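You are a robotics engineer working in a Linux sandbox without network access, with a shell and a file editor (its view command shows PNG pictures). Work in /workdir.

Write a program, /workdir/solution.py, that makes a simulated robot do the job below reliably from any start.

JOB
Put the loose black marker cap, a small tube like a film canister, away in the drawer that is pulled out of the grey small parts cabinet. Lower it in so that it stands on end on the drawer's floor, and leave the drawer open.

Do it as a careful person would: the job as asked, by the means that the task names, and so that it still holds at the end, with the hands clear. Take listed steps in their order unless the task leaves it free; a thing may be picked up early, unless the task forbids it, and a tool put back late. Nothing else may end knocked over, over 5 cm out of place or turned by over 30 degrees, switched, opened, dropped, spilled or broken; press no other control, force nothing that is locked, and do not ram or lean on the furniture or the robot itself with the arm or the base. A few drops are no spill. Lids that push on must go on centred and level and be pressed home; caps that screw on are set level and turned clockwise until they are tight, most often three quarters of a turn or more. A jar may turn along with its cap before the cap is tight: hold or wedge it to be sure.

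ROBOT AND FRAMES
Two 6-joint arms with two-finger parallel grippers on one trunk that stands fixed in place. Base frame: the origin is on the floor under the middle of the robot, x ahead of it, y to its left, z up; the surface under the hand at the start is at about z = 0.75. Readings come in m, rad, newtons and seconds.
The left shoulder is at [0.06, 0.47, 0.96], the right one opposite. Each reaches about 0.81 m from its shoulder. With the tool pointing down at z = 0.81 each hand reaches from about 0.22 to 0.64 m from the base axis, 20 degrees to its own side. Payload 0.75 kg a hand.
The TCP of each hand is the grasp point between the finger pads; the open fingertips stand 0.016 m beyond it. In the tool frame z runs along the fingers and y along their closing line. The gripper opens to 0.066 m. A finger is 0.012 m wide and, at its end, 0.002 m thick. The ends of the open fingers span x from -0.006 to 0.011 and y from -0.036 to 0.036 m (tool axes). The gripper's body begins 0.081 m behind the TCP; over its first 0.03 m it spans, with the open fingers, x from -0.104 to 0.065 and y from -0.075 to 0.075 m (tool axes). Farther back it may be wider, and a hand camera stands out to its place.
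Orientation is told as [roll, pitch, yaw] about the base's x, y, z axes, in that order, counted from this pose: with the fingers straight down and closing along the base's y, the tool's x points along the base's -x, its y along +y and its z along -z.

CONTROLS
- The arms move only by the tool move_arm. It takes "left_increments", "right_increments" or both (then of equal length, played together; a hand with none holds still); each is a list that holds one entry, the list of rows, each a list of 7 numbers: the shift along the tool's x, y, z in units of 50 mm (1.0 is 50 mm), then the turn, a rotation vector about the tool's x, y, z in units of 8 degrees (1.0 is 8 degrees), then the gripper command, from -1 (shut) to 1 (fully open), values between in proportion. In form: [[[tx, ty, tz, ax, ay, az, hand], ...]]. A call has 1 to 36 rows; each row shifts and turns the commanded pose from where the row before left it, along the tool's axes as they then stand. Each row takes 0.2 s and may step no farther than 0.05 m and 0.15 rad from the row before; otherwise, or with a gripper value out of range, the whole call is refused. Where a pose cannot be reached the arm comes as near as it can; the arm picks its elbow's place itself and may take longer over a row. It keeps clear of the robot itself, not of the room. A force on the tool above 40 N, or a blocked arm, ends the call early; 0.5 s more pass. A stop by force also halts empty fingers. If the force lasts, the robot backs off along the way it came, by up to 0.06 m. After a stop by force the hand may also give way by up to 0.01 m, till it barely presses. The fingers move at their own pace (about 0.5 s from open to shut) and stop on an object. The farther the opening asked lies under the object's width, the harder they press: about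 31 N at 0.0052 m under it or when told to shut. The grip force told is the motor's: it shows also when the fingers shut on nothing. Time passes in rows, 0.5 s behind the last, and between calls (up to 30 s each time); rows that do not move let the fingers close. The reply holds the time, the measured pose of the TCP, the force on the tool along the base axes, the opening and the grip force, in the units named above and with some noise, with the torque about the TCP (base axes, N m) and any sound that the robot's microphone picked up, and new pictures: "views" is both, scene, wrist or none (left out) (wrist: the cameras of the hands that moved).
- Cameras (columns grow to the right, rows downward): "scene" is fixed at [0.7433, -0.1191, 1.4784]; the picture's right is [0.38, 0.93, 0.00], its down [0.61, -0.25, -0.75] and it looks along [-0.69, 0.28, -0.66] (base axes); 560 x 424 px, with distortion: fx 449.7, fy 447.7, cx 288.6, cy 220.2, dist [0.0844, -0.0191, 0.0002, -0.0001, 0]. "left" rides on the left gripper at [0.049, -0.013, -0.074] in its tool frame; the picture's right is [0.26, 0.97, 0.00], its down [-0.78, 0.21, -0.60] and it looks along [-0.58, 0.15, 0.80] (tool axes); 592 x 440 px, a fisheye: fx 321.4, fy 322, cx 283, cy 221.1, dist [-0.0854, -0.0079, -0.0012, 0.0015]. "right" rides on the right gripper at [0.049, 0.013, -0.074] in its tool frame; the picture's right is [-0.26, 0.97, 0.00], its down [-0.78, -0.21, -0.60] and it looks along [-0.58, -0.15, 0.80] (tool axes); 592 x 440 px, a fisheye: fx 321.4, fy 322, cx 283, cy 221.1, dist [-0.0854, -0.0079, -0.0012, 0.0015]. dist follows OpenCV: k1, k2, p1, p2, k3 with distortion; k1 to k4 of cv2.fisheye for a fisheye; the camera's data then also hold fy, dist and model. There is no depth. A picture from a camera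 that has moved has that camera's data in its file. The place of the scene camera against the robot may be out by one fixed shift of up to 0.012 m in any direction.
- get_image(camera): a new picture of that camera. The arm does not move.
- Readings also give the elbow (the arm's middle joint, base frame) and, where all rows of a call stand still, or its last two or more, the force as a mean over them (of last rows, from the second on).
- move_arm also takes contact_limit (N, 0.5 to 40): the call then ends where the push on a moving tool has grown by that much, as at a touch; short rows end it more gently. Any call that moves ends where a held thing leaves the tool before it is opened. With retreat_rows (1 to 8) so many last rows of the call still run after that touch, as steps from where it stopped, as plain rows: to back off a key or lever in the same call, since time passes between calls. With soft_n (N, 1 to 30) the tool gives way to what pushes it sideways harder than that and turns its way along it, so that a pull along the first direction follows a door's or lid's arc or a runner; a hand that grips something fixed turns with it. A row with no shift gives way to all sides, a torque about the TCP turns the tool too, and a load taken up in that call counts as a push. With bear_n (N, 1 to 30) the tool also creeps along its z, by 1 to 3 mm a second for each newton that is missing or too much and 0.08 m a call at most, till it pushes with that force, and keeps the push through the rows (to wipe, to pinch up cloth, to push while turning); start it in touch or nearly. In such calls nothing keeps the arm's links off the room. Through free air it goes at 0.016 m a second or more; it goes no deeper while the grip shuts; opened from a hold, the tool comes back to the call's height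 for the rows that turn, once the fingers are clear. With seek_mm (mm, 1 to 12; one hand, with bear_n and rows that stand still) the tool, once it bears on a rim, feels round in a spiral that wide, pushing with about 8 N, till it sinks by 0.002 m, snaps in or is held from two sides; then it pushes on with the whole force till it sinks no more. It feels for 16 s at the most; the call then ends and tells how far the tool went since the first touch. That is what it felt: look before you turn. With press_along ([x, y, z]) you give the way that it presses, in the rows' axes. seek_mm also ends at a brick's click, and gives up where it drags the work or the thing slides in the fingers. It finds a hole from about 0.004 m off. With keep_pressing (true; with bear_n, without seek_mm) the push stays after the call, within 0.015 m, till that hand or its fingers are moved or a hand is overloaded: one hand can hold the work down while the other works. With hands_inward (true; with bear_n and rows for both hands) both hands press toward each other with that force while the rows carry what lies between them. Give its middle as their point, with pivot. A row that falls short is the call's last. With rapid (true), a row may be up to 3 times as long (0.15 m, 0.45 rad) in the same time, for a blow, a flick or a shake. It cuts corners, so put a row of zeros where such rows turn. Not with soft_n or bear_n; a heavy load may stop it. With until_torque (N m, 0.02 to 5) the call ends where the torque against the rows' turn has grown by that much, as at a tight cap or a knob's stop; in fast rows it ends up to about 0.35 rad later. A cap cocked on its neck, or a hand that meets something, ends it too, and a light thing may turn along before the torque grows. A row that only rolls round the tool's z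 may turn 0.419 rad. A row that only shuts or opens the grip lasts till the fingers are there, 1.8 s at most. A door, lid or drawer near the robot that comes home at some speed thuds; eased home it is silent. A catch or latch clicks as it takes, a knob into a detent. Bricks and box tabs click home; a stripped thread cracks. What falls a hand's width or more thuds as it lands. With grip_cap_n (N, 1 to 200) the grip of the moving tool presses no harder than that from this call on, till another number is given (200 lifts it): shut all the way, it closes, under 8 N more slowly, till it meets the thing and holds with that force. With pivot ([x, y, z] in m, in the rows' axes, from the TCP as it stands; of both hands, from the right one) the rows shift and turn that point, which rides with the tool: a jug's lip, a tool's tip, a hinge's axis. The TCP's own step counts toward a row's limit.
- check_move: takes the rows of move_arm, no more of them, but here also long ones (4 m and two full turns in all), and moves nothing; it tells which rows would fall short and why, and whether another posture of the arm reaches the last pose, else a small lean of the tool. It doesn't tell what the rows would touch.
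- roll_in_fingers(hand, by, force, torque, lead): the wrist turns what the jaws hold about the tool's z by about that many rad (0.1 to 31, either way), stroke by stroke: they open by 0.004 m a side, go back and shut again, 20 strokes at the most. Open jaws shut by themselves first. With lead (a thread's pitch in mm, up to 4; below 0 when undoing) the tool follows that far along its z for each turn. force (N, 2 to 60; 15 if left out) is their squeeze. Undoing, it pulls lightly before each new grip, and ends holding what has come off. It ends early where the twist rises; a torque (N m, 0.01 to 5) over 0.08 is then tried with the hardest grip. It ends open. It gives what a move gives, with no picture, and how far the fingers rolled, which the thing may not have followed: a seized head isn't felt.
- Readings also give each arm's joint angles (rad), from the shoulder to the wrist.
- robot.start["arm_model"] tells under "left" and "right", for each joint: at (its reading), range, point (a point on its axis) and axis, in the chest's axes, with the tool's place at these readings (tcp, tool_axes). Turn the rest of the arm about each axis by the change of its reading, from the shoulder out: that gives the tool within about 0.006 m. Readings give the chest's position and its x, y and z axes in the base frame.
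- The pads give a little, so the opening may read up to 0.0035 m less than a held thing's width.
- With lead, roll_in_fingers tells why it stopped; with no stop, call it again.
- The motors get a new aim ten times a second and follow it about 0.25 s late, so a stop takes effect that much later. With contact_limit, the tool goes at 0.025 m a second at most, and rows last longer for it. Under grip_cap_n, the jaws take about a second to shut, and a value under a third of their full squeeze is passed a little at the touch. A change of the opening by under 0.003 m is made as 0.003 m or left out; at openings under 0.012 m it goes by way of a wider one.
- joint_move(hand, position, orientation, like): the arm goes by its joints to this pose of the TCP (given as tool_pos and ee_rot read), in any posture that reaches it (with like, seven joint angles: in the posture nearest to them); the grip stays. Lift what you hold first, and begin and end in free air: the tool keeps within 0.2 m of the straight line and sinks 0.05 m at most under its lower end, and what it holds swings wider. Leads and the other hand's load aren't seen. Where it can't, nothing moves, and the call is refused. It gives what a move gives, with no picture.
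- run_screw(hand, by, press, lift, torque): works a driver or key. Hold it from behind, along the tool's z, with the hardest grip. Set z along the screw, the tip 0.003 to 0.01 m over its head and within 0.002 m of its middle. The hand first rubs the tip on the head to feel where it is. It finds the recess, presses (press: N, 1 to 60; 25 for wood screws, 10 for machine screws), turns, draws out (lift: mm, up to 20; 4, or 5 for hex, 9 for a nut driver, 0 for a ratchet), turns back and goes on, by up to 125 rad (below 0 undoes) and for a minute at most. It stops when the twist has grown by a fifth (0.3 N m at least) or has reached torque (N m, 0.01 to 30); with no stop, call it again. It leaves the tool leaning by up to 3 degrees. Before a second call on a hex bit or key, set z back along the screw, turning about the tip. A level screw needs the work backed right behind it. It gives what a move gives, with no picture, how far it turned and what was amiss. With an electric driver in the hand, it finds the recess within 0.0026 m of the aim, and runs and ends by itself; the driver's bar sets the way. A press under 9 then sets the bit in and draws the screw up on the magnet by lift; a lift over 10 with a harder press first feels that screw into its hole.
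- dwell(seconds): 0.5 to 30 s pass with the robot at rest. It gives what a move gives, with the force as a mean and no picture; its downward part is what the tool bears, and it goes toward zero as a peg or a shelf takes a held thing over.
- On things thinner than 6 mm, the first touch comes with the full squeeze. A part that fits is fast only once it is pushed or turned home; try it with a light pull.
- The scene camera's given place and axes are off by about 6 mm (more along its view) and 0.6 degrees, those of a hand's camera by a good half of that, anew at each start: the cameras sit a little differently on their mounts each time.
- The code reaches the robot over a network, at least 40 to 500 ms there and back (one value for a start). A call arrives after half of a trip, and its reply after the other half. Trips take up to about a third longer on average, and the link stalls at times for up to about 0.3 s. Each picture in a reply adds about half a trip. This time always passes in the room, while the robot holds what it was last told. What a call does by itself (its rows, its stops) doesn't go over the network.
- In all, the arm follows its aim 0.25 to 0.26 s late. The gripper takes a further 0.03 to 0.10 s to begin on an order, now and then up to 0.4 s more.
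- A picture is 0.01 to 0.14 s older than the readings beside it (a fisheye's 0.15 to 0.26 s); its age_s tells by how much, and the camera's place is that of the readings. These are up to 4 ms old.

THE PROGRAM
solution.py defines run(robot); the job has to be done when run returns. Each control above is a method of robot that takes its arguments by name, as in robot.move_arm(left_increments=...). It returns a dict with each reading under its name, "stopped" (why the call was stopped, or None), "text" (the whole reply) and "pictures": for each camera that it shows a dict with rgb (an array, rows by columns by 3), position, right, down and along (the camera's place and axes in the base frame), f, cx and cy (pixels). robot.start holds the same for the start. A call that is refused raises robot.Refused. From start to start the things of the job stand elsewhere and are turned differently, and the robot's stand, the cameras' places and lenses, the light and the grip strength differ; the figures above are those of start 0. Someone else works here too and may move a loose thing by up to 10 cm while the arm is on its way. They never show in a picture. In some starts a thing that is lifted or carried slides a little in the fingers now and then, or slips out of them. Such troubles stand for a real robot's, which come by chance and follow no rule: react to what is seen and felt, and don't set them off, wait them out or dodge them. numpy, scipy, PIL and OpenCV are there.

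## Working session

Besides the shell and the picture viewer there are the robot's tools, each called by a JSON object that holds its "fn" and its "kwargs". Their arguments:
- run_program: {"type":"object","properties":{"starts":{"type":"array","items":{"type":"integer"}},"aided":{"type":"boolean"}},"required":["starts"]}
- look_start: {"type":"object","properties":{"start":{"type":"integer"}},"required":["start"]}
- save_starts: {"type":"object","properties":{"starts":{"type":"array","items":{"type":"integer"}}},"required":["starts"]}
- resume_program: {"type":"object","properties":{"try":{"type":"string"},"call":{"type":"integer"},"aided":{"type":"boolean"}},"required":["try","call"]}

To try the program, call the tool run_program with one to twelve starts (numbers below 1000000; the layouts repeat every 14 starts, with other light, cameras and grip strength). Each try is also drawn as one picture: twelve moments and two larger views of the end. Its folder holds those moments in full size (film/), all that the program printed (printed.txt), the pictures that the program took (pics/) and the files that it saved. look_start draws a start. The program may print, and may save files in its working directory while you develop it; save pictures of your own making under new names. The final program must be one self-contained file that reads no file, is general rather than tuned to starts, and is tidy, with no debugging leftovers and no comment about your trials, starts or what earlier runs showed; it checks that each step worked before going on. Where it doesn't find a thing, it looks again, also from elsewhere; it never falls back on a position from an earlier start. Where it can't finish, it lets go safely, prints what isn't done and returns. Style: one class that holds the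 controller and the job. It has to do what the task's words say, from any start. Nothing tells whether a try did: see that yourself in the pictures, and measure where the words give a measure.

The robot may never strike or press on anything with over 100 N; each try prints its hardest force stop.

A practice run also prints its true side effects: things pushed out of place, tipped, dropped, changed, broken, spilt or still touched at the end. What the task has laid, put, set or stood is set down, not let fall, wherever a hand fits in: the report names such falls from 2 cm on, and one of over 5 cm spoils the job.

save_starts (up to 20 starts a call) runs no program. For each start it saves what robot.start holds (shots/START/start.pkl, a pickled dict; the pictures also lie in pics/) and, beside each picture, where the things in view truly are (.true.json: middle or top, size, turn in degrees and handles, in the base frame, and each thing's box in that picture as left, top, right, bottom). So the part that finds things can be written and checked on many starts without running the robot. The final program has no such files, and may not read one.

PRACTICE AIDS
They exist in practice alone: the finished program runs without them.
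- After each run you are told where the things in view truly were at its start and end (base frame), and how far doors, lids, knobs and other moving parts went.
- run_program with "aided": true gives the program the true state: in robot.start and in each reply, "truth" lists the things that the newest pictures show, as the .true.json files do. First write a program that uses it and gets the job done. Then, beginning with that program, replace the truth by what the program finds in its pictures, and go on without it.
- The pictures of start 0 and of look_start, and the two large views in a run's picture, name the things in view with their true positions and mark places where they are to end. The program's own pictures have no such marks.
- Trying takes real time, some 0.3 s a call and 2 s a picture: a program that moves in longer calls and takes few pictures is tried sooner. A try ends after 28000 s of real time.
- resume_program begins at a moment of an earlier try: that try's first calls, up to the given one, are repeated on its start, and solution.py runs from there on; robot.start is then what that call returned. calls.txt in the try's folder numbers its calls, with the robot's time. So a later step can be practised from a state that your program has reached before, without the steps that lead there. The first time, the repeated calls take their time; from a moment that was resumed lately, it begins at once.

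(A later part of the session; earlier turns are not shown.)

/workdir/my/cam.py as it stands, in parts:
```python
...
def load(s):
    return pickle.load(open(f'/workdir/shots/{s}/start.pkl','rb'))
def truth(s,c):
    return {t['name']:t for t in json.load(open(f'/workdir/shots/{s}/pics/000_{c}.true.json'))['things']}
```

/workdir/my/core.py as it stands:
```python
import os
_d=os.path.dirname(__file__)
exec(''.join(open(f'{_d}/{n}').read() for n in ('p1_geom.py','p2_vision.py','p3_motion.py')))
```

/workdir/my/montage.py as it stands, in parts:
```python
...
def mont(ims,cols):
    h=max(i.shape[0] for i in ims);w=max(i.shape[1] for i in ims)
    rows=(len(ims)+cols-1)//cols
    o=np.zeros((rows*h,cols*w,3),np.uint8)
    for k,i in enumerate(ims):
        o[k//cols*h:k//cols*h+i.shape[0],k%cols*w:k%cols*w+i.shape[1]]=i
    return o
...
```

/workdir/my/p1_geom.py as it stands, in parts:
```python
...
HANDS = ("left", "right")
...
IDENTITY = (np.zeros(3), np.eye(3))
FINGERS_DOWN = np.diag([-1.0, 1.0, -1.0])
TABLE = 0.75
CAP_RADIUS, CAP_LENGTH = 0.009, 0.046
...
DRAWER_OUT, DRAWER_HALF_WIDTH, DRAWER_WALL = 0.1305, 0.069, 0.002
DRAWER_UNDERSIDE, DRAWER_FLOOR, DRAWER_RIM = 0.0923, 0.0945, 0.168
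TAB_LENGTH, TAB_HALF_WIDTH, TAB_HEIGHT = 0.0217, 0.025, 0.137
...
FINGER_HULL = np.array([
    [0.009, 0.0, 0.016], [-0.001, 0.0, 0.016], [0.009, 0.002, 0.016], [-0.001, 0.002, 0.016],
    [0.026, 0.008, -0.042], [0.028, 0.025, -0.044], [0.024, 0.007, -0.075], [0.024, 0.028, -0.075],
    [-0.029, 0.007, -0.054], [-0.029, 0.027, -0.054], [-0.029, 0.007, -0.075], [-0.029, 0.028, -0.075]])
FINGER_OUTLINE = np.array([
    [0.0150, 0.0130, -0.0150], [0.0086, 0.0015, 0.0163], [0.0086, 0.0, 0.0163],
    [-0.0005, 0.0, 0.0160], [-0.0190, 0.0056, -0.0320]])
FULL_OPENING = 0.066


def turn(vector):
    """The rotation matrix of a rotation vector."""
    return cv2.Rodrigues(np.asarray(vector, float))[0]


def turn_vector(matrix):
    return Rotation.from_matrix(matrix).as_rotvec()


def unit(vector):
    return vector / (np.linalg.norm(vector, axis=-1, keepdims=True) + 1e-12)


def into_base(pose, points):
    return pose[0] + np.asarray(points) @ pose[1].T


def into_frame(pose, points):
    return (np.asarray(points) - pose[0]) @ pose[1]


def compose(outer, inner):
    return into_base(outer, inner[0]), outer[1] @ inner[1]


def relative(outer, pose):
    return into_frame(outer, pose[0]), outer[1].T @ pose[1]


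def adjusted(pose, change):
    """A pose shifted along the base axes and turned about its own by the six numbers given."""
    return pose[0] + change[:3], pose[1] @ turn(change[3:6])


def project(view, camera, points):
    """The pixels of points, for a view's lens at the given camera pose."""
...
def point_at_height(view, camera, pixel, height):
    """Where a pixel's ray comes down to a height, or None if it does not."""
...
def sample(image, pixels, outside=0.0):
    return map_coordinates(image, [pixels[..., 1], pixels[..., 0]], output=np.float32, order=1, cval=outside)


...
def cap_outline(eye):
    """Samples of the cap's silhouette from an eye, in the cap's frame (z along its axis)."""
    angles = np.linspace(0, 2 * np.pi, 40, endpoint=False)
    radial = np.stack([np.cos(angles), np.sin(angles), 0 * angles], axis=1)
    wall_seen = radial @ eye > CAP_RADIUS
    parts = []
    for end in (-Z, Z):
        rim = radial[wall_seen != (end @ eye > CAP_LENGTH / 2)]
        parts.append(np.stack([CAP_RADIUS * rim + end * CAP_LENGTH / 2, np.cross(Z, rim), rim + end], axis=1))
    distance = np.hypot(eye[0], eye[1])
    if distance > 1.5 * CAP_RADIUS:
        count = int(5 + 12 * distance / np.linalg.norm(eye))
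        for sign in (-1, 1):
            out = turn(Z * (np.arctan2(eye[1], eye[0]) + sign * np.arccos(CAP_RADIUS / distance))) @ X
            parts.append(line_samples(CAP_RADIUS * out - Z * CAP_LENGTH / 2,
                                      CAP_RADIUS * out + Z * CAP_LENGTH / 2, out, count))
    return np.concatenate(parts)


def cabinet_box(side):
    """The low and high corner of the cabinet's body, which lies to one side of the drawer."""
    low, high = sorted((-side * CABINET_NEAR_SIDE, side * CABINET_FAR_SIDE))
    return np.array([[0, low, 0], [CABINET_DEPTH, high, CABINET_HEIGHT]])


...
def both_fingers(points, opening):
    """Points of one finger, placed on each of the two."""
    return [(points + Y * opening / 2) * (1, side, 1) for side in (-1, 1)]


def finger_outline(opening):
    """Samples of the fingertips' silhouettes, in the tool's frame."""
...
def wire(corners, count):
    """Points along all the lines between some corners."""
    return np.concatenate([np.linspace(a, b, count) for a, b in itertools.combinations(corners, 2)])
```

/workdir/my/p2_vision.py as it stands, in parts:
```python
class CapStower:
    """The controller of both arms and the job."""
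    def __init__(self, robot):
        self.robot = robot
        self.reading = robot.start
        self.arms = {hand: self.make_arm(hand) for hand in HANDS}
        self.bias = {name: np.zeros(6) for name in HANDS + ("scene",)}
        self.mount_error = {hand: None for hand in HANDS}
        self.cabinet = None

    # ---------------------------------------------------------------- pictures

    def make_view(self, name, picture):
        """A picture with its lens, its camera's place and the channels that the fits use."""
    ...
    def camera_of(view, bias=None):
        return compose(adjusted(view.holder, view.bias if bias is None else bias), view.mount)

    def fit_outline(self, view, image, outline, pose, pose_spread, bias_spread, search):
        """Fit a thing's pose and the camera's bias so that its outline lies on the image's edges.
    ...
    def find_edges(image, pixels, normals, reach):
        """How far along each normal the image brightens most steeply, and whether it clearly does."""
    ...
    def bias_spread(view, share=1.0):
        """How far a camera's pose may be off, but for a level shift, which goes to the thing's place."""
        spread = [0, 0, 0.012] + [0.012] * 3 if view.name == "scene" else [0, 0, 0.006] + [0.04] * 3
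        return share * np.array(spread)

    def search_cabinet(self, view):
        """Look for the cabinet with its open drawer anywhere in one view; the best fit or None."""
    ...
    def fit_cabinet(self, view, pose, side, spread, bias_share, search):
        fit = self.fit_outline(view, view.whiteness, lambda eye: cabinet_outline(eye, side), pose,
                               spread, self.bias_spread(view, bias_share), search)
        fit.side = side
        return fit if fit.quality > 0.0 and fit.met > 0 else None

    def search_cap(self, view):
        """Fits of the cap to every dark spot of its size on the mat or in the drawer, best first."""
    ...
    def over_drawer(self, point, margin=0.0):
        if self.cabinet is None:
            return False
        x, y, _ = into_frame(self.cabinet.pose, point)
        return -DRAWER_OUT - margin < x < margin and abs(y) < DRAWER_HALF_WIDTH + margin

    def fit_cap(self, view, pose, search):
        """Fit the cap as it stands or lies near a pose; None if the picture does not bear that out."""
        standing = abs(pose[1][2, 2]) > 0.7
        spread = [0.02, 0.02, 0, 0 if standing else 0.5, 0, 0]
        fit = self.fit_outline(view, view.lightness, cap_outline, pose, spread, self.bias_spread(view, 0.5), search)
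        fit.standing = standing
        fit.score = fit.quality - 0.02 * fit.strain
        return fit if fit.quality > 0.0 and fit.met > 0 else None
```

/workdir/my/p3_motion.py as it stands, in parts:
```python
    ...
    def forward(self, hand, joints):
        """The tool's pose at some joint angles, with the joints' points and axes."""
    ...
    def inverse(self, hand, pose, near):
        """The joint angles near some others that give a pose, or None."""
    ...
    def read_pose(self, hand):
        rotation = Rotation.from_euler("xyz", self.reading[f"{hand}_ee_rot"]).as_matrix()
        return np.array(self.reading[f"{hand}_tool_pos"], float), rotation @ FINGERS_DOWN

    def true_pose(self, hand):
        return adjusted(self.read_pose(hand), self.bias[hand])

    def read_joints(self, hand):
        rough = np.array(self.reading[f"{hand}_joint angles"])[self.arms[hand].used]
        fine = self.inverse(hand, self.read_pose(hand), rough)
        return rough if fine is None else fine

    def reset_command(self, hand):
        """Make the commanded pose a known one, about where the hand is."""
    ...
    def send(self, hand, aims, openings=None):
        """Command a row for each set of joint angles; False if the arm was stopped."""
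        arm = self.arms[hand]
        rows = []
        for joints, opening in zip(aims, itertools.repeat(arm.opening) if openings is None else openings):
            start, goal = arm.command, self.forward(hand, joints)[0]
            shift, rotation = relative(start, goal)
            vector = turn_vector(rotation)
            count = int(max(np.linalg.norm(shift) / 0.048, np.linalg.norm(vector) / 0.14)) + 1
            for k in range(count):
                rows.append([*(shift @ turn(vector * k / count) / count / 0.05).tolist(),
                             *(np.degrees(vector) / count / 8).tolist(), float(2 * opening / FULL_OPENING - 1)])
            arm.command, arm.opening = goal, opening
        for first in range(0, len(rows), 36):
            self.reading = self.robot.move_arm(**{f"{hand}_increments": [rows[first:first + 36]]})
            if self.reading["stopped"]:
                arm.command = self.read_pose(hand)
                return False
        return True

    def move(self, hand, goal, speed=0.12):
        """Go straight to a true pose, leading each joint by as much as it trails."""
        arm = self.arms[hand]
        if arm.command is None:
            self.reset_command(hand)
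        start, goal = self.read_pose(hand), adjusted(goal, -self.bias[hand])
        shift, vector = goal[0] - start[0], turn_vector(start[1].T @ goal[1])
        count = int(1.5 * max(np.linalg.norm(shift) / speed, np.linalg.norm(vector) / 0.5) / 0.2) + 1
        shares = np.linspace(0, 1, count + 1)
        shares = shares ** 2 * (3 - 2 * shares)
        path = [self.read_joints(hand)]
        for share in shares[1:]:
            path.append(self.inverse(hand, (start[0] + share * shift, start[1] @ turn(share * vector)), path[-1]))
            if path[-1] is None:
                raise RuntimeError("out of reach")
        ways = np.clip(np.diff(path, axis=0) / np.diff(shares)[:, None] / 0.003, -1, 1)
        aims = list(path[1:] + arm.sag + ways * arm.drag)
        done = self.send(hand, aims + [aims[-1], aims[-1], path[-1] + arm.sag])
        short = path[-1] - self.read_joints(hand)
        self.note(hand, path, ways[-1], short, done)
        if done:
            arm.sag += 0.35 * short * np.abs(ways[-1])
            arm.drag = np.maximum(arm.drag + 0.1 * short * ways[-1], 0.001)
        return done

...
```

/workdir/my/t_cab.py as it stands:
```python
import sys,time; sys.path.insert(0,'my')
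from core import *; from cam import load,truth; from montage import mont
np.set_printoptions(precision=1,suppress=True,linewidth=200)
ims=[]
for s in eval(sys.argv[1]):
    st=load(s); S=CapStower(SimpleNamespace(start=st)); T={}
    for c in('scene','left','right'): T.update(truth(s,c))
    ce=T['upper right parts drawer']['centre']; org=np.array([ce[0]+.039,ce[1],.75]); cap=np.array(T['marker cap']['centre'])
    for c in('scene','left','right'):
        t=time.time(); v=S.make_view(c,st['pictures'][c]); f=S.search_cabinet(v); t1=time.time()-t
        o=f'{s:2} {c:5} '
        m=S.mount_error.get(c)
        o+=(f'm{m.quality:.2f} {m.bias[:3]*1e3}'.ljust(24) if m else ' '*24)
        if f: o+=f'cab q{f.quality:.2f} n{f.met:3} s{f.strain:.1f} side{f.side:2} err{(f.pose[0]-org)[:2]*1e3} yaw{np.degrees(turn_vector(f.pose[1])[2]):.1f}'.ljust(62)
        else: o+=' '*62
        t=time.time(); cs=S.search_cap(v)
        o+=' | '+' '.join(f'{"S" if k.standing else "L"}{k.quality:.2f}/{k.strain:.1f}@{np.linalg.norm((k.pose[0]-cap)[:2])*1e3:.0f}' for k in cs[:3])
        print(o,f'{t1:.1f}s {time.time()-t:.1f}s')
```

```bash
cd /workdir; cat > my/t_fing.py <<'E'
import sys,time,pickle; sys.path.insert(0,'my')
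import core
from core import *; from cam import load; from montage import mont
from scipy.optimize import least_squares
np.set_printoptions(precision=4,suppress=True,linewidth=200)
V=[]
for s in range(20):
    st=load(s); S=CapStower(SimpleNamespace(start=st)); S.correct_mount=lambda v:None; S.mask_hand=lambda v:None
    for c in HANDS:
        v=S.make_view(c,st['pictures'][c]); v.holder,v.mount=v.mount,IDENTITY; v.rgb=st['pictures'][c]['rgb']; V.append(v)
F=core.FINGER_OUTLINE
def fitall():
    return [S.fit_outline(v,v.lightness,lambda e:finger_outline(.066),IDENTITY,[0]*6,[.003]*3+[.005]*3,16) for v in V]
for rep in range(3):
    fits=fitall(); print(np.round([f.quality for f in fits],2))
    D=[]
    for v,f in zip(V,fits):
        cam=S.camera_of(v,f.bias); s=finger_outline(.066); here=project(v,cam,s[:,0]); al,br=(project(v,cam,s[:,0]+1e-4*s[:,k])-here for k in(1,2))
        n=unit(al)[:,::-1]*(1,-1); n*=np.sign((n*br).sum(1))[:,None]
        off,ok=S.find_edges(v.lightness,here,n,10 if rep==0 else 4); D.append((here+off[:,None]*n,n,ok))
    F0=F.copy()
    def res(z):
        F[:]=z[:15].reshape(5,3); P=finger_outline(.066)[:,0]; o=[((F-F0)/.003).ravel(),[F[2,1]/1e-5,F[3,1]/1e-5]]
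        for k,(v,(e,n,ok)) in enumerate(zip(V,D)):
            b=z[15+6*k:21+6*k]; r=((project(v,S.camera_of(v,b),P)-e)*n).sum(1)[ok]/.5
            o+=[np.sign(r)*np.sqrt(np.log1p((r/2)**2))*2,b[:3]/.002,b[3:]/.004]
        return np.concatenate(o)
    z=least_squares(res,np.r_[F.ravel(),np.concatenate([f.bias for f in fits])],x_scale='jac',max_nfev=10).x; res(z)
    print(F.tolist() and np.round(F,4).tolist()); B=z[15:].reshape(-1,6); print(B[0::2].mean(0),B[1::2].mean(0),B.std(0))
fits=fitall(); print(np.round([f.quality for f in fits],2))
ims=[]
for k in (0,1,9,12):
    im=cv2.resize(V[k].rgb[80:330,80:500,::-1],None,fx=2,fy=2)
    for u,h in zip(fits[k].pixels,fits[k].hits): cv2.circle(im,(int((u[0]-80)*2+1),int((u[1]-80)*2+1)),2,(0,255,255) if h else (0,0,255),-1)
    ims.append(im)
cv2.imwrite('my/z.png',mont(ims,2))
E
time python3 my/t_fing.py
```

```text
[0.78 0.79 0.78 0.69 0.83 0.61 0.72 0.68 0.64 0.79 0.5  0.72 0.82 0.68 0.62 0.69 0.75 0.75 0.64 0.64 0.54 0.67 0.81 0.79 0.85 0.71 0.68 0.6  0.71 0.75 0.79 0.58 0.82 0.81 0.76 0.58 0.6  0.76 0.72
 0.65]
[[0.0158, 0.0167, -0.0202], [0.0082, 0.0028, 0.0151], [0.0071, 0.0, 0.0152], [-0.0014, -0.0, 0.0152], [-0.0187, 0.0048, -0.034]]
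[ 0.0003  0.0003 -0.0003  0.0001 -0.0013  0.0016] [-0.0002  0.0008  0.0005  0.      0.0001  0.0002] [0.0029 0.0021 0.0029 0.0029 0.0048 0.0076]
[0.79 0.99 0.74 0.99 0.83 0.94 0.93 0.9  0.94 0.97 0.62 0.97 0.86 0.72 0.9  0.89 0.85 0.96 0.92 0.88 0.68 0.79 0.97 0.97 0.83 0.94 0.9  0.85 0.86 0.97 0.99 0.69 0.99 0.99 0.93 0.68 1.   0.88 0.97
 0.92]
[[0.0155, 0.0164, -0.0193], [0.0086, 0.0031, 0.0139], [0.0066, 0.0, 0.0155], [-0.0015, -0.0, 0.0154], [-0.0192, 0.0048, -0.0351]]
[ 0.0003  0.0004 -0.0005  0.     -0.0014  0.0022] [-0.0002  0.0008  0.0005  0.     -0.0001  0.0006] [0.0026 0.0021 0.0028 0.0026 0.0048 0.0066]
[0.79 0.99 0.78 0.99 0.93 0.94 0.94 0.93 0.94 0.96 0.67 0.97 0.96 0.75 0.9  0.9  0.83 0.96 0.94 0.89 0.67 0.81 1.   0.96 0.86 0.96 0.9  0.83 0.85 0.97 0.97 0.71 0.97 0.99 0.96 0.69 1.   0.88 0.97
 0.93]
[[0.0148, 0.0158, -0.0166], [0.0086, 0.0037, 0.0134], [0.0067, 0.0, 0.0158], [-0.0016, -0.0, 0.0158], [-0.0201, 0.005, -0.0371]]
[ 0.0004  0.0001 -0.0008 -0.0001 -0.0008  0.0009] [-0.0003  0.0007  0.0008  0.0002  0.0005  0.0003] [0.0026 0.0022 0.0028 0.0024 0.0046 0.006 ]
[0.81 0.99 0.76 0.97 0.92 0.93 0.94 0.93 0.96 0.97 0.64 0.96 0.94 0.76 0.92 0.88 0.82 0.96 0.93 0.86 0.67 0.82 0.99 0.97 0.82 0.96 0.93 0.85 0.85 0.97 0.99 0.69 0.97 0.99 0.94 0.68 1.   0.92 0.97
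 0.9 ]
real	0m26.106s
user	0m32.400s
sys	0m0.513s
```

View /workdir/my/z.png

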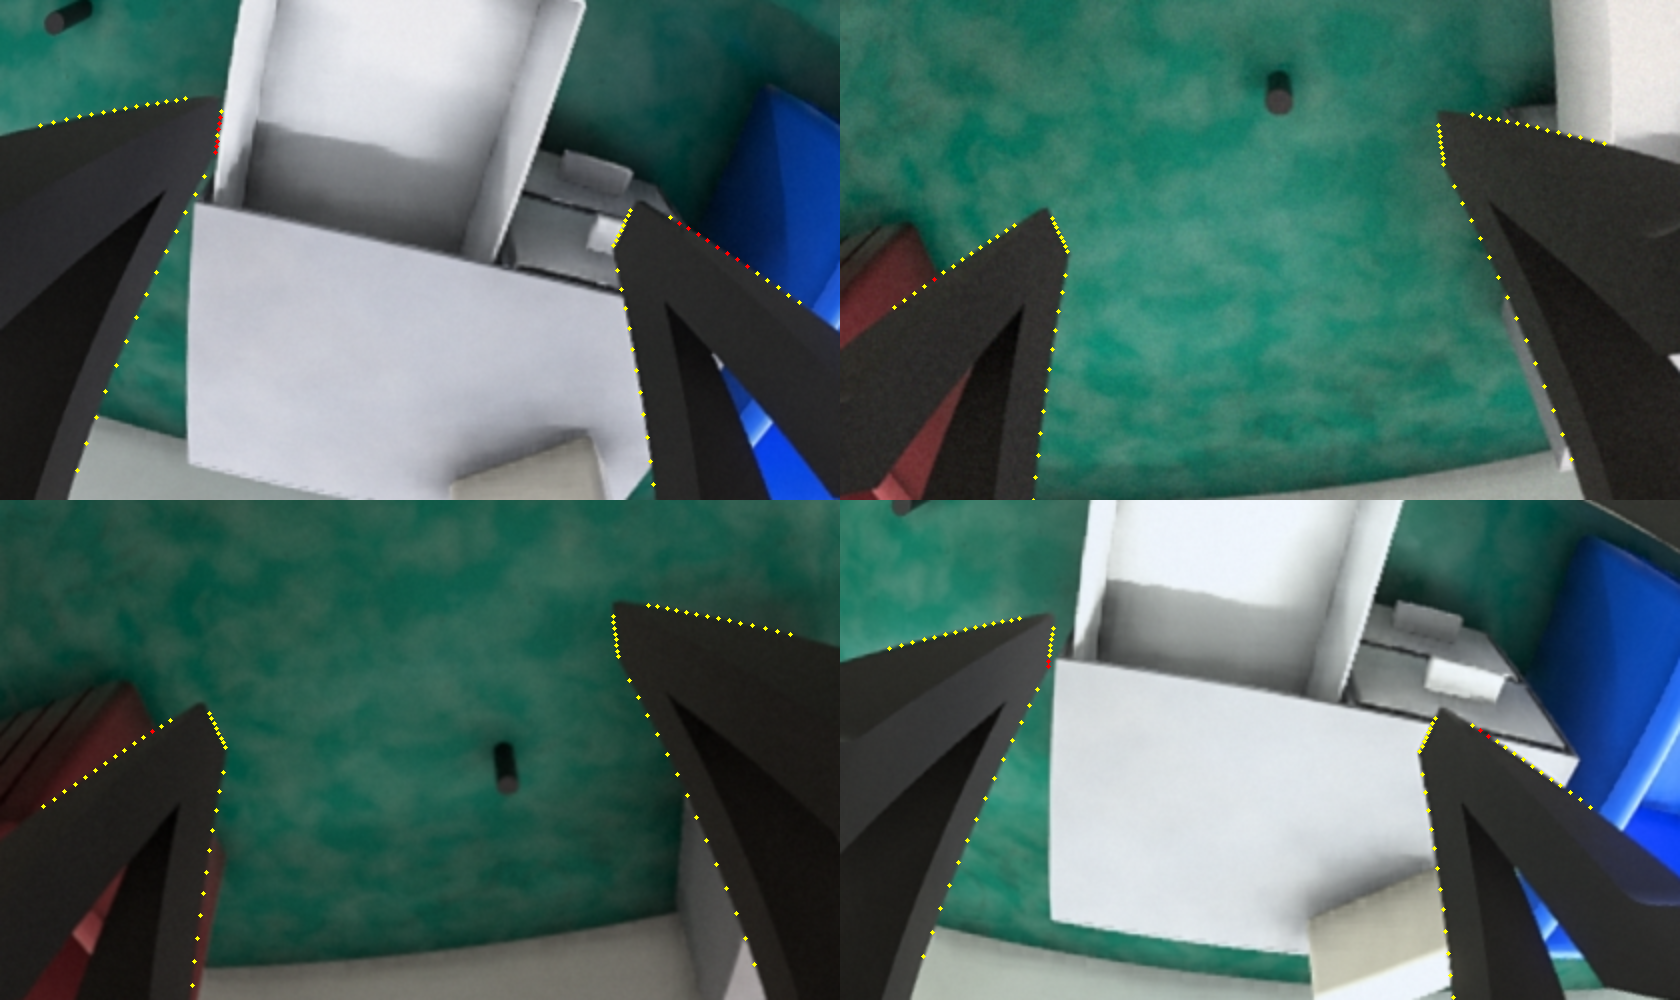

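```bash
cd /workdir; python3 - <<'E'
import re
s=open('my/p1_geom.py').read()
s=re.sub(r"FINGER_OUTLINE = np.array\(\[.*?\]\]\)\n","""FINGER_OUTLINE = np.array([
    [0.0148, 0.0158, -0.0166], [0.0086, 0.0037, 0.0134], [0.0067, 0.0, 0.0158],
    [-0.0016, 0.0, 0.0158], [-0.0201, 0.0050, -0.0371]])
""",s,flags=re.S)
open('my/p1_geom.py','w').write(s)
E
cat > my/t_top.py <<'E'
import sys; sys.path.insert(0,'my')
from core import *; from cam import load; from montage import mont
ims=[]
for s in range(14):
    st=load(s); S=CapStower(SimpleNamespace(start=st)); out=[]
    for c in('scene','left','right'):
        v=S.make_view(c,st['pictures'][c]); xs,ys=np.meshgrid(np.arange(0.1,.5,.004),np.arange(-.1,.0,.01),indexing='ij')
        m=sample(v.mat,project(v,S.camera_of(v),np.stack([xs,ys,0*xs+.75],-1))).mean(1)
        out.append(round(xs[np.argmax(m>.6),0],3))
    print(s,'table edge',[float(o) for o in out])
for s,h in ((19,'right'),(5,'left'),(17,'left'),(19,'left')):
    st=load(s); S=CapStower(SimpleNamespace(start=st)); v=S.make_view('scene',st['pictures']['scene']); T=S.read_pose(h)
    f=S.search_cabinet(v)
    c=project(v,S.camera_of(v),into_base(T,[0,0,-.07])); k=5; a=70
    im=cv2.getRectSubPix(st['pictures']['scene']['rgb'][:,:,::-1].copy(),(2*a,2*a),tuple(map(float,c))); im=cv2.resize((255*(im/255.)**.5).astype(np.uint8),None,fx=k,fy=k,interpolation=cv2.INTER_CUBIC)
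    B=np.array(list(itertools.product((-.104,.065),(-.075,.075),(-.081,))))
    for P,col in [(B,(0,0,255)),([[.049,.013 if h=='right' else -.013,-.074]],(0,255,0)),([[0,.033,.016],[0,-.033,.016]],(255,0,0))]:
        for u in project(v,S.camera_of(v),into_base(T,P)): cv2.circle(im,tuple(((u-c+a)*k).astype(int).tolist()),4,col,-1)
    ims.append(im); print(v.focal[0]/np.linalg.norm(T[0]-v.holder[0])*k/1000,'px/mm')
cv2.imwrite('my/z.png',mont(ims,2))
st=load(16); S=CapStower(SimpleNamespace(start=st)); v=S.make_view('scene',st['pictures']['scene'])
st2=load(5); v2=S.make_view('scene',st2['pictures']['scene'])
for z in (.8,.82,.84,.86): print(z,point_at_height(v,v.holder,(250,247),z),point_at_height(v,v.holder,(70,165),z),point_at_height(v2,v2.holder,(300,360),z), point_at_height(v,v.holder,(342,157),z))
E
python3 my/t_top.py
```

```text
0 table edge [0.184, 0.244, 0.204]
1 table edge [0.24, 0.252, 0.248]
2 table edge [0.204, 0.22, 0.2]
3 table edge [0.1, 0.228, 0.276]
4 table edge [0.192, 0.232, 0.204]
5 table edge [0.268, 0.224, 0.268]
6 table edge [0.1, 0.24, 0.228]
7 table edge [0.2, 0.212, 0.196]
8 table edge [0.1, 0.204, 0.2]
9 table edge [0.196, 0.204, 0.208]
10 table edge [0.176, 0.216, 0.236]
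11 table edge [0.196, 0.248, 0.196]
12 table edge [0.1, 0.248, 0.312]
13 table edge [0.236, 0.252, 0.248]
3.4309871993897465 px/mm
2.413891479480755 px/mm
3.7212855865585874 px/mm
2.4276625612177023 px/mm
0.8 [ 0.17142269 -0.07622775  0.8       ] [ 0.16025571 -0.64490225  0.8       ] [ 0.13711515 -0.13619754  0.8       ] [-0.23454833 -0.04586688  0.8       ]
0.82 [ 0.18677478 -0.0650825   0.82      ] [ 0.17584042 -0.62191084  0.82      ] [ 0.11952058 -0.14794671  0.82      ] [-0.21073939 -0.03535408  0.82      ]
0.84 [ 0.20212688 -0.05393725  0.84      ] [ 0.19142514 -0.59891944  0.84      ] [ 0.101926   -0.15969588  0.84      ] [-0.18693045 -0.02484129  0.84      ]
0.86 [ 0.21747897 -0.042792    0.86      ] [ 0.20700986 -0.57592804  0.86      ] [ 0.08433142 -0.17144505  0.86      ] [-0.1631215  -0.01432849  0.86      ]
```

View /workdir/my/z.png

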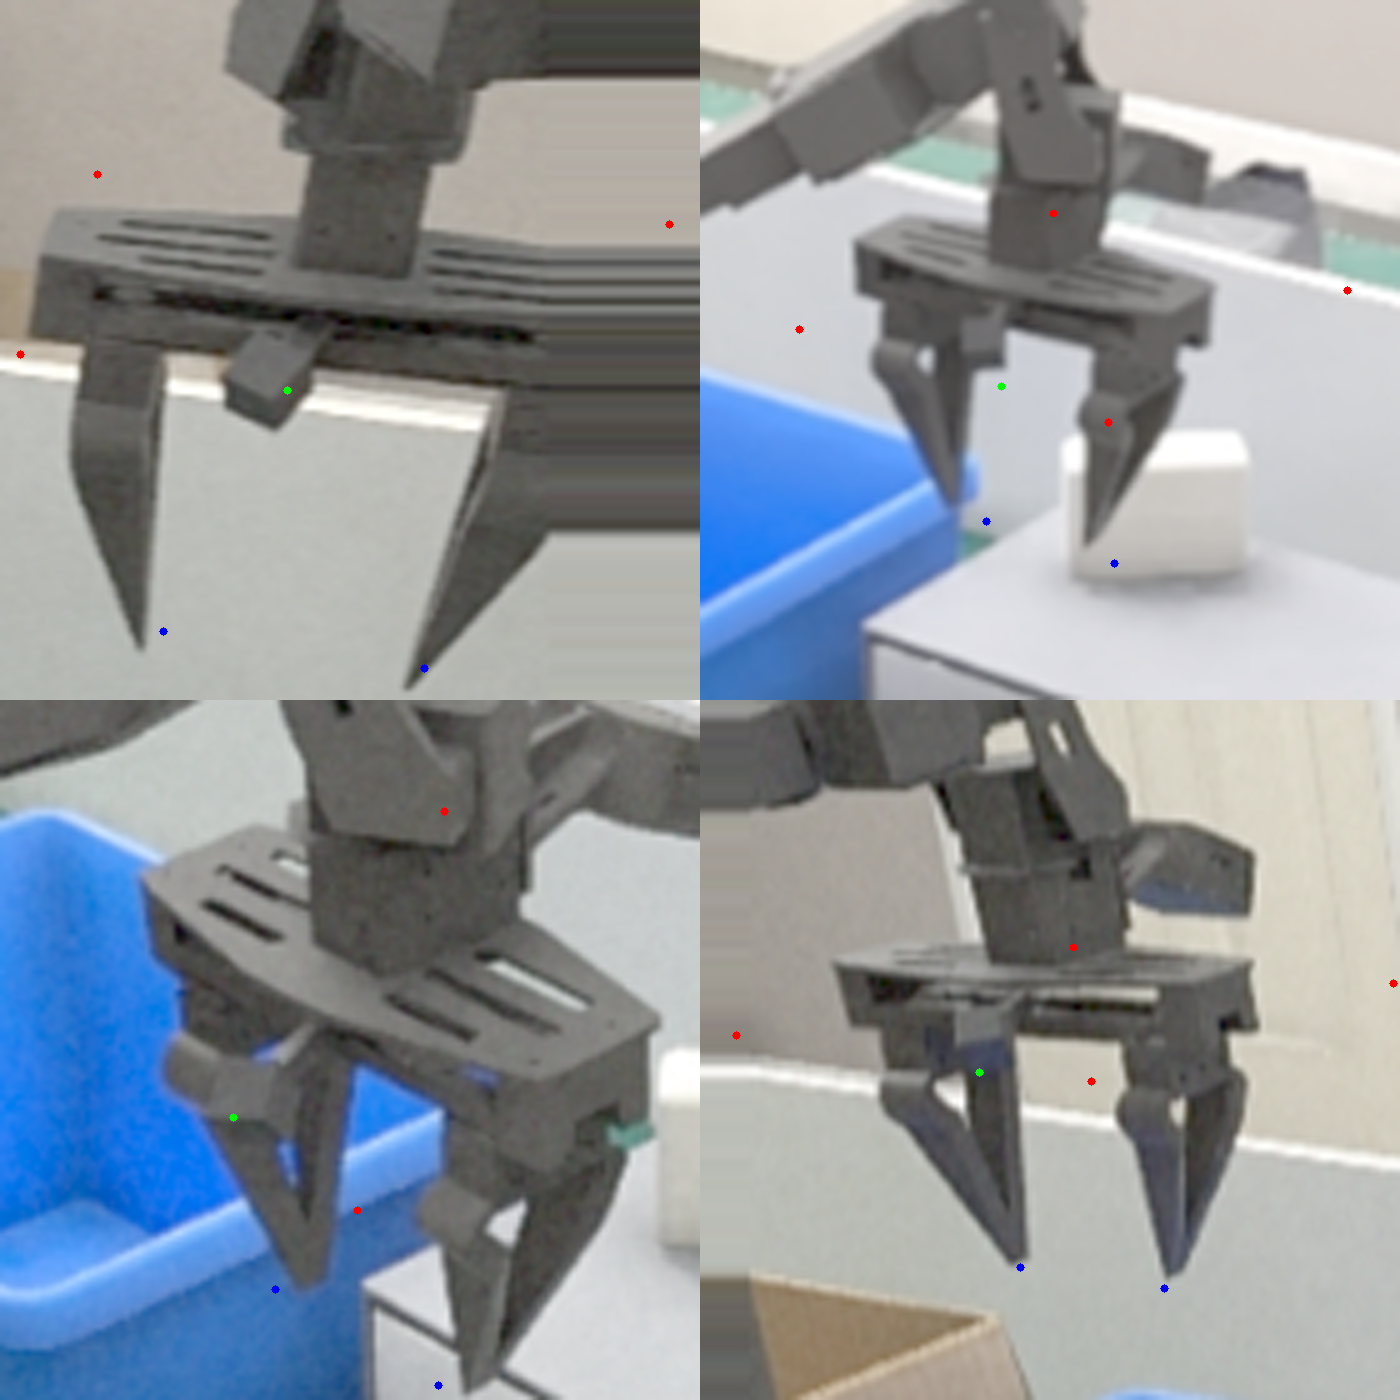

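```bash
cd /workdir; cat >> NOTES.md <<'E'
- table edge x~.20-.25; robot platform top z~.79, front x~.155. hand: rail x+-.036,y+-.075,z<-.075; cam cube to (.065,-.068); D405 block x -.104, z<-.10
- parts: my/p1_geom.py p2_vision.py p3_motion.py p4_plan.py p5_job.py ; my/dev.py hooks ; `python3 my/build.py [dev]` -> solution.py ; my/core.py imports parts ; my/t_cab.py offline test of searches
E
python3 - <<'E'
s=open('my/p1_geom.py').read()
s=s.replace('''FULL_OPENING = 0.066
''','''FULL_OPENING = 0.066
PAD = np.array([0.003, 0.0, 0.011])
HAND_BOXES = np.array([
    [[-0.036, -0.075, -0.105], [0.036, 0.075, -0.075]],     # rail
    [[0.036, -0.025, -0.095], [0.063, 0.025, -0.068]],      # camera
    [[-0.104, -0.030, -0.150], [-0.036, 0.030, -0.100]],    # bracket
    [[-0.035, -0.035, -0.235], [0.035, 0.035, -0.105]]])    # wrist

SHOULDER, ELBOW, FOREARM_ROLL, WRIST, WRIST_ROLL = 1, 2, 3, 4, 5
LEAST_ELBOW_BEND = 0.8      # on a straighter arm the joints' friction reads as a large force
WRIST_REACH, HAND_LENGTH = 0.585, 0.2
LEAST_CLEARANCE = 0.006
APPROACH = 0.09
RELEASE_GAP = 0.02
''')
s=s.replace('''def adjusted(''','''def raised(pose, height):
    return pose[0] + Z * height, pose[1]


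def backed_off(pose, distance):
    return pose[0] - pose[1][:, 2] * distance, pose[1]


def hand_rotation(yaw, lean):
    """The tool's axes with the fingers leaning from straight down toward the direction of yaw."""
    return turn(Z * yaw) @ turn(-Y * lean) @ FINGERS_DOWN


def adjusted(''')
s+='''

def shell(box, spacing):
    """Points on the surface of a box."""
    lines = [np.linspace(low, high, int((high - low) / spacing) + 2) for low, high in box.T]
    points = np.stack(np.meshgrid(*lines), axis=-1).reshape(-1, 3)
    return points[np.any(np.isclose(points, box[0]) | np.isclose(points, box[1]), axis=1)]


def ring(radius, count=12):
    angles = np.linspace(0, 2 * np.pi, count, endpoint=False)
    return radius * np.stack([np.cos(angles), np.sin(angles), 0 * angles], axis=1)


def cabinet_obstacles(side):
    """Boxes to keep off: the body, what may stand on it, and the drawer's walls and tab."""
    body = cabinet_box(side)
    front, edge, inner = -DRAWER_OUT, DRAWER_HALF_WIDTH, DRAWER_HALF_WIDTH - DRAWER_WALL
    return np.array([
        body, body + [[0.07, 0, 0], [0, 0, 0.075]],
        [[front, -edge, DRAWER_UNDERSIDE], [front + DRAWER_WALL, edge, DRAWER_RIM]],
        [[front, -edge, DRAWER_UNDERSIDE], [0, -inner, DRAWER_RIM]],
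        [[front, inner, DRAWER_UNDERSIDE], [0, edge, DRAWER_RIM]],
        [[front - TAB_LENGTH, -TAB_HALF_WIDTH, TAB_HEIGHT - 0.006], [front, TAB_HALF_WIDTH, TAB_HEIGHT]]])


def resting_pose(held, spot, yaw, standing):
    """The tool's pose at which a held cap stands, or lies, on a spot."""
    axis = FINGERS_DOWN @ held[1][:, 2]
    wanted = Z * np.sign(axis[2]) if standing else unit(axis * (1, 1, 0))
    levelling = unit(np.cross(axis, wanted)) * np.arccos(np.clip(axis @ wanted, -1, 1))
    rotation = turn(Z * yaw) @ turn(levelling) @ FINGERS_DOWN
    return spot + Z * (CAP_LENGTH / 2 if standing else CAP_RADIUS) - rotation @ held[0], rotation
'''
s=s.replace('''    angles = np.linspace(0, 2 * np.pi, 40, endpoint=False)
    radial = np.stack([np.cos(angles), np.sin(angles), 0 * angles], axis=1)
''','''    radial = ring(1.0, 40)
''')
open('my/p1_geom.py','w').write(s)

s=open('my/p2_vision.py').read()
s=s.replace('''        self.cabinet = None

''','''        self.hand_body = np.concatenate([shell(box, 0.012) for box in HAND_BOXES])
        self.finger = wire(FINGER_HULL, 7)
        self.overviews = []
        self.cabinet = None
        self.surveyor = None
        self.cap = None
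        self.holder = None
        self.held = None

''',1)
s=s.replace("return fit if fit.quality > 0.0 and fit.met > 0 else None\n\n    def search_cap","return fit if fit.quality > 0.6 and fit.met > 45 else None\n\n    def search_cap")
a=s.index("    def fit_cap(")
s=s[:a]+'''    def fit_cap(self, view, pose, search):
        """Fit the cap as it stands or lies near a pose; None if the picture does not bear that out."""
        standing = abs(pose[1][2, 2]) > 0.7
        spread = [0.02, 0.02, 0, 0 if standing else 0.5, 0, 0]
        fit = self.fit_outline(view, view.lightness, cap_outline, pose, spread, self.bias_spread(view, 0.5), search)
        middle = fit.pixels.mean(axis=0)
        outside = fit.pixels + unit(fit.pixels - middle) * (3 + 0.3 * np.ptp(fit.pixels, axis=0).min())
        outside = outside[sample(view.clear, outside) > 0.99]
        if fit.quality < 0.7 or len(outside) < 15:
            return None
        inside = sample(view.lightness, middle + 0.5 * (fit.pixels - middle))
        around = sample(view.lightness, outside)
        if self.over_drawer(fit.pose[0]) and fit.pose[0][2] > TABLE + DRAWER_FLOOR:
            ground = sample(view.mat, outside) < 0.5
        else:
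            ground = sample(np.maximum(view.mat, view.pale), outside) > 0.5
            ground &= sample(view.mat, outside).mean() > 0.5
        if np.mean(ground & (around > 1.3 * np.median(inside))) < 0.75 or np.median(inside) > 0.6 * np.median(around):
            return None
        fit.standing, fit.camera = standing, view.name
        fit.score = fit.quality - 0.02 * fit.strain
        return fit

    def fit_held_cap(self, view):
        """The cap's pose in the fingers, also after it has slid or swung there; None if it is not made out."""
        own = SimpleNamespace(**{**vars(view), "holder": IDENTITY, "bias": np.zeros(6)})
        best = None
        for slide, swing in itertools.product((0, 0.006, 0.012, -0.006), (0, 0.3, -0.3, 0.6, -0.6)):
            guess = PAD + turn(Y * swing) @ (self.held[0] + Z * slide - PAD), turn(Y * swing) @ self.held[1]
            fit = self.fit_outline(own, view.lightness, cap_outline, guess,
                                   [0.004, 0.0007, 0.005, 0.02, 0.1, 0], [0] * 6, 0)
            if best is None or fit.met > best.met:
                best = fit
            if best.quality > 0.85:
                break
        return best if best.quality > 0.6 else None
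'''
open('my/p2_vision.py','w').write(s)

s=open('my/p3_motion.py').read()
a=s.index("    def move(")
s=s[:a]+'''    def follow(self, hand, joints_at, seconds, pressing=False):
        """Follow a path of joint angles, leading each joint by as much as it trails.

        The last row takes the lead away again, so that the arm rests without creeping.
        """
        arm = self.arms[hand]
        shares = np.linspace(0, 1, int(seconds / 0.2) + 2)
        shares = shares ** 2 * (3 - 2 * shares)
        path = np.array([joints_at(share) for share in shares])
        ways = np.clip(np.diff(path, axis=0) / np.diff(shares)[:, None] / 0.003, -1, 1)
        aims = list(path[1:] + arm.sag + ways * arm.drag)
        self.send(hand, aims + [aims[-1], aims[-1], path[-1] + arm.sag])
        if not pressing:
            short = np.clip(path[-1] - self.read_joints(hand), -0.015, 0.015)
            arm.sag += 0.35 * short * np.abs(ways[-1])
            arm.drag = np.maximum(arm.drag + 0.1 * short * ways[-1], 0.001)

    def move(self, hand, goal, speed=0.06, pressing=False):
        """Go straight to a true pose."""
        start, goal = self.read_pose(hand), adjusted(goal, -self.bias[hand])
        shift, vector = goal[0] - start[0], turn_vector(start[1].T @ goal[1])
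        near = self.read_joints(hand)

        def joints_at(share):
            joints = self.inverse(hand, (start[0] + share * shift, start[1] @ turn(share * vector)), near)
            if joints is None:
                raise RuntimeError(f"the {hand} arm cannot go straight to its goal")
            return joints

        self.follow(hand, joints_at, max(np.linalg.norm(shift) / speed, np.linalg.norm(vector) / 0.3), pressing)

    def settle(self, hand, goal, tolerance=0.002, speed=0.06):
        """Go straight to a true pose and correct what the friction has left over."""
        for _ in range(3):
            self.move(hand, goal, speed)
            if np.linalg.norm(self.true_pose(hand)[0] - goal[0]) < tolerance:
                break

    def set_fingers(self, hand, opening):
        """Open or shut the fingers gently; an opening of 0 grips firmly."""
        arm = self.arms[hand]
        now = self.reading[f"{hand}_grip_width"]
        openings = [*np.linspace(now, opening, int(abs(opening - now) / 0.006) + 2)[1:], opening, opening]
        self.send(hand, [self.read_joints(hand) + arm.sag] * len(openings), np.clip(openings, 0, FULL_OPENING))

    def look(self, name):
        self.reading = {**self.reading, **self.robot.get_image(camera=name)}
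        return self.make_view(name, self.reading["pictures"][name])
'''
s=s.replace('''        """Command a row for each set of joint angles; False if the arm was stopped."""
        arm = self.arms[hand]
''','''        """Command a row for each set of joint angles."""
        arm = self.arms[hand]
        if arm.command is None:
            self.reset_command(hand)
''')
s=s.replace('''                return False
        return True
''','''                raise RuntimeError(f"the {hand} arm was stopped: {self.reading['stopped']}")
''')
open('my/p3_motion.py','w').write(s)
E
cat > my/p4_plan.py <<'E'

    # ---------------------------------------------------------------- planning

    def posture(self, hand, pose):
        """Joint angles that reach a true pose with ease, or None."""
        arm = self.arms[hand]
        pose = adjusted(pose, -self.bias[hand])
        outward = backed_off(pose, HAND_LENGTH)[0] - arm.points[SHOULDER]
        if np.linalg.norm(outward) > WRIST_REACH or np.linalg.norm(outward[:2]) < 0.15:
            return None
        waist = np.arctan2(outward[1], outward[0]) * arm.axes[0, 2]
        joints = self.inverse(hand, pose, [waist, 0.4, 1.3, 0, 1.3, 0])
        if joints is None or np.any(joints < arm.limits[:, 0] + 0.1) or np.any(joints > arm.limits[:, 1] - 0.1):
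            return None
        if joints[ELBOW] < LEAST_ELBOW_BEND or joints[WRIST] < 0.3 or abs(joints[FOREARM_ROLL]) > 1.8:
            return None
        return joints

    def clearance(self, hand, joints, opening, held=None):
        """The least gap between the cabinet, the table or the robot's stand and the hand or forearm."""
        tool, joint_points, _ = self.forward(hand, joints)
        tool = adjusted(tool, self.bias[hand])
        tips = both_fingers(self.finger, opening)
        if held is not None:
            tips += [into_base(held, ring(CAP_RADIUS) + Z * height) for height in (-CAP_LENGTH / 2, CAP_LENGTH / 2)]
        forearm = np.linspace(joint_points[ELBOW], joint_points[WRIST], 12) - Z * 0.035
        body = np.concatenate([into_base(tool, self.hand_body), forearm])
        points = np.concatenate([into_base(tool, np.concatenate(tips)), body])
        gaps = [body[:, 2].min() - TABLE, np.maximum(points[:, 0] - 0.17, points[:, 2] - TABLE - 0.05).min()]
        if self.cabinet is not None:
            local = into_frame(self.cabinet.pose, points)
            for low, high in cabinet_obstacles(self.cabinet.side):
                gaps.append(np.linalg.norm(local - np.clip(local, low, high), axis=1).min())
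        return min(gaps)

    def shares_seen(self, points, channel):
        """For each overview, a channel's value where it shows the points, and NaN where it does not."""
        shares = []
        for view in self.overviews:
            pixels = project(view, self.camera_of(view), points)
            shares.append(np.where(sample(view.clear, pixels) > 0.99, sample(getattr(view, channel), pixels), np.nan))
        return np.array(shares)

    def crowding(self, pose):
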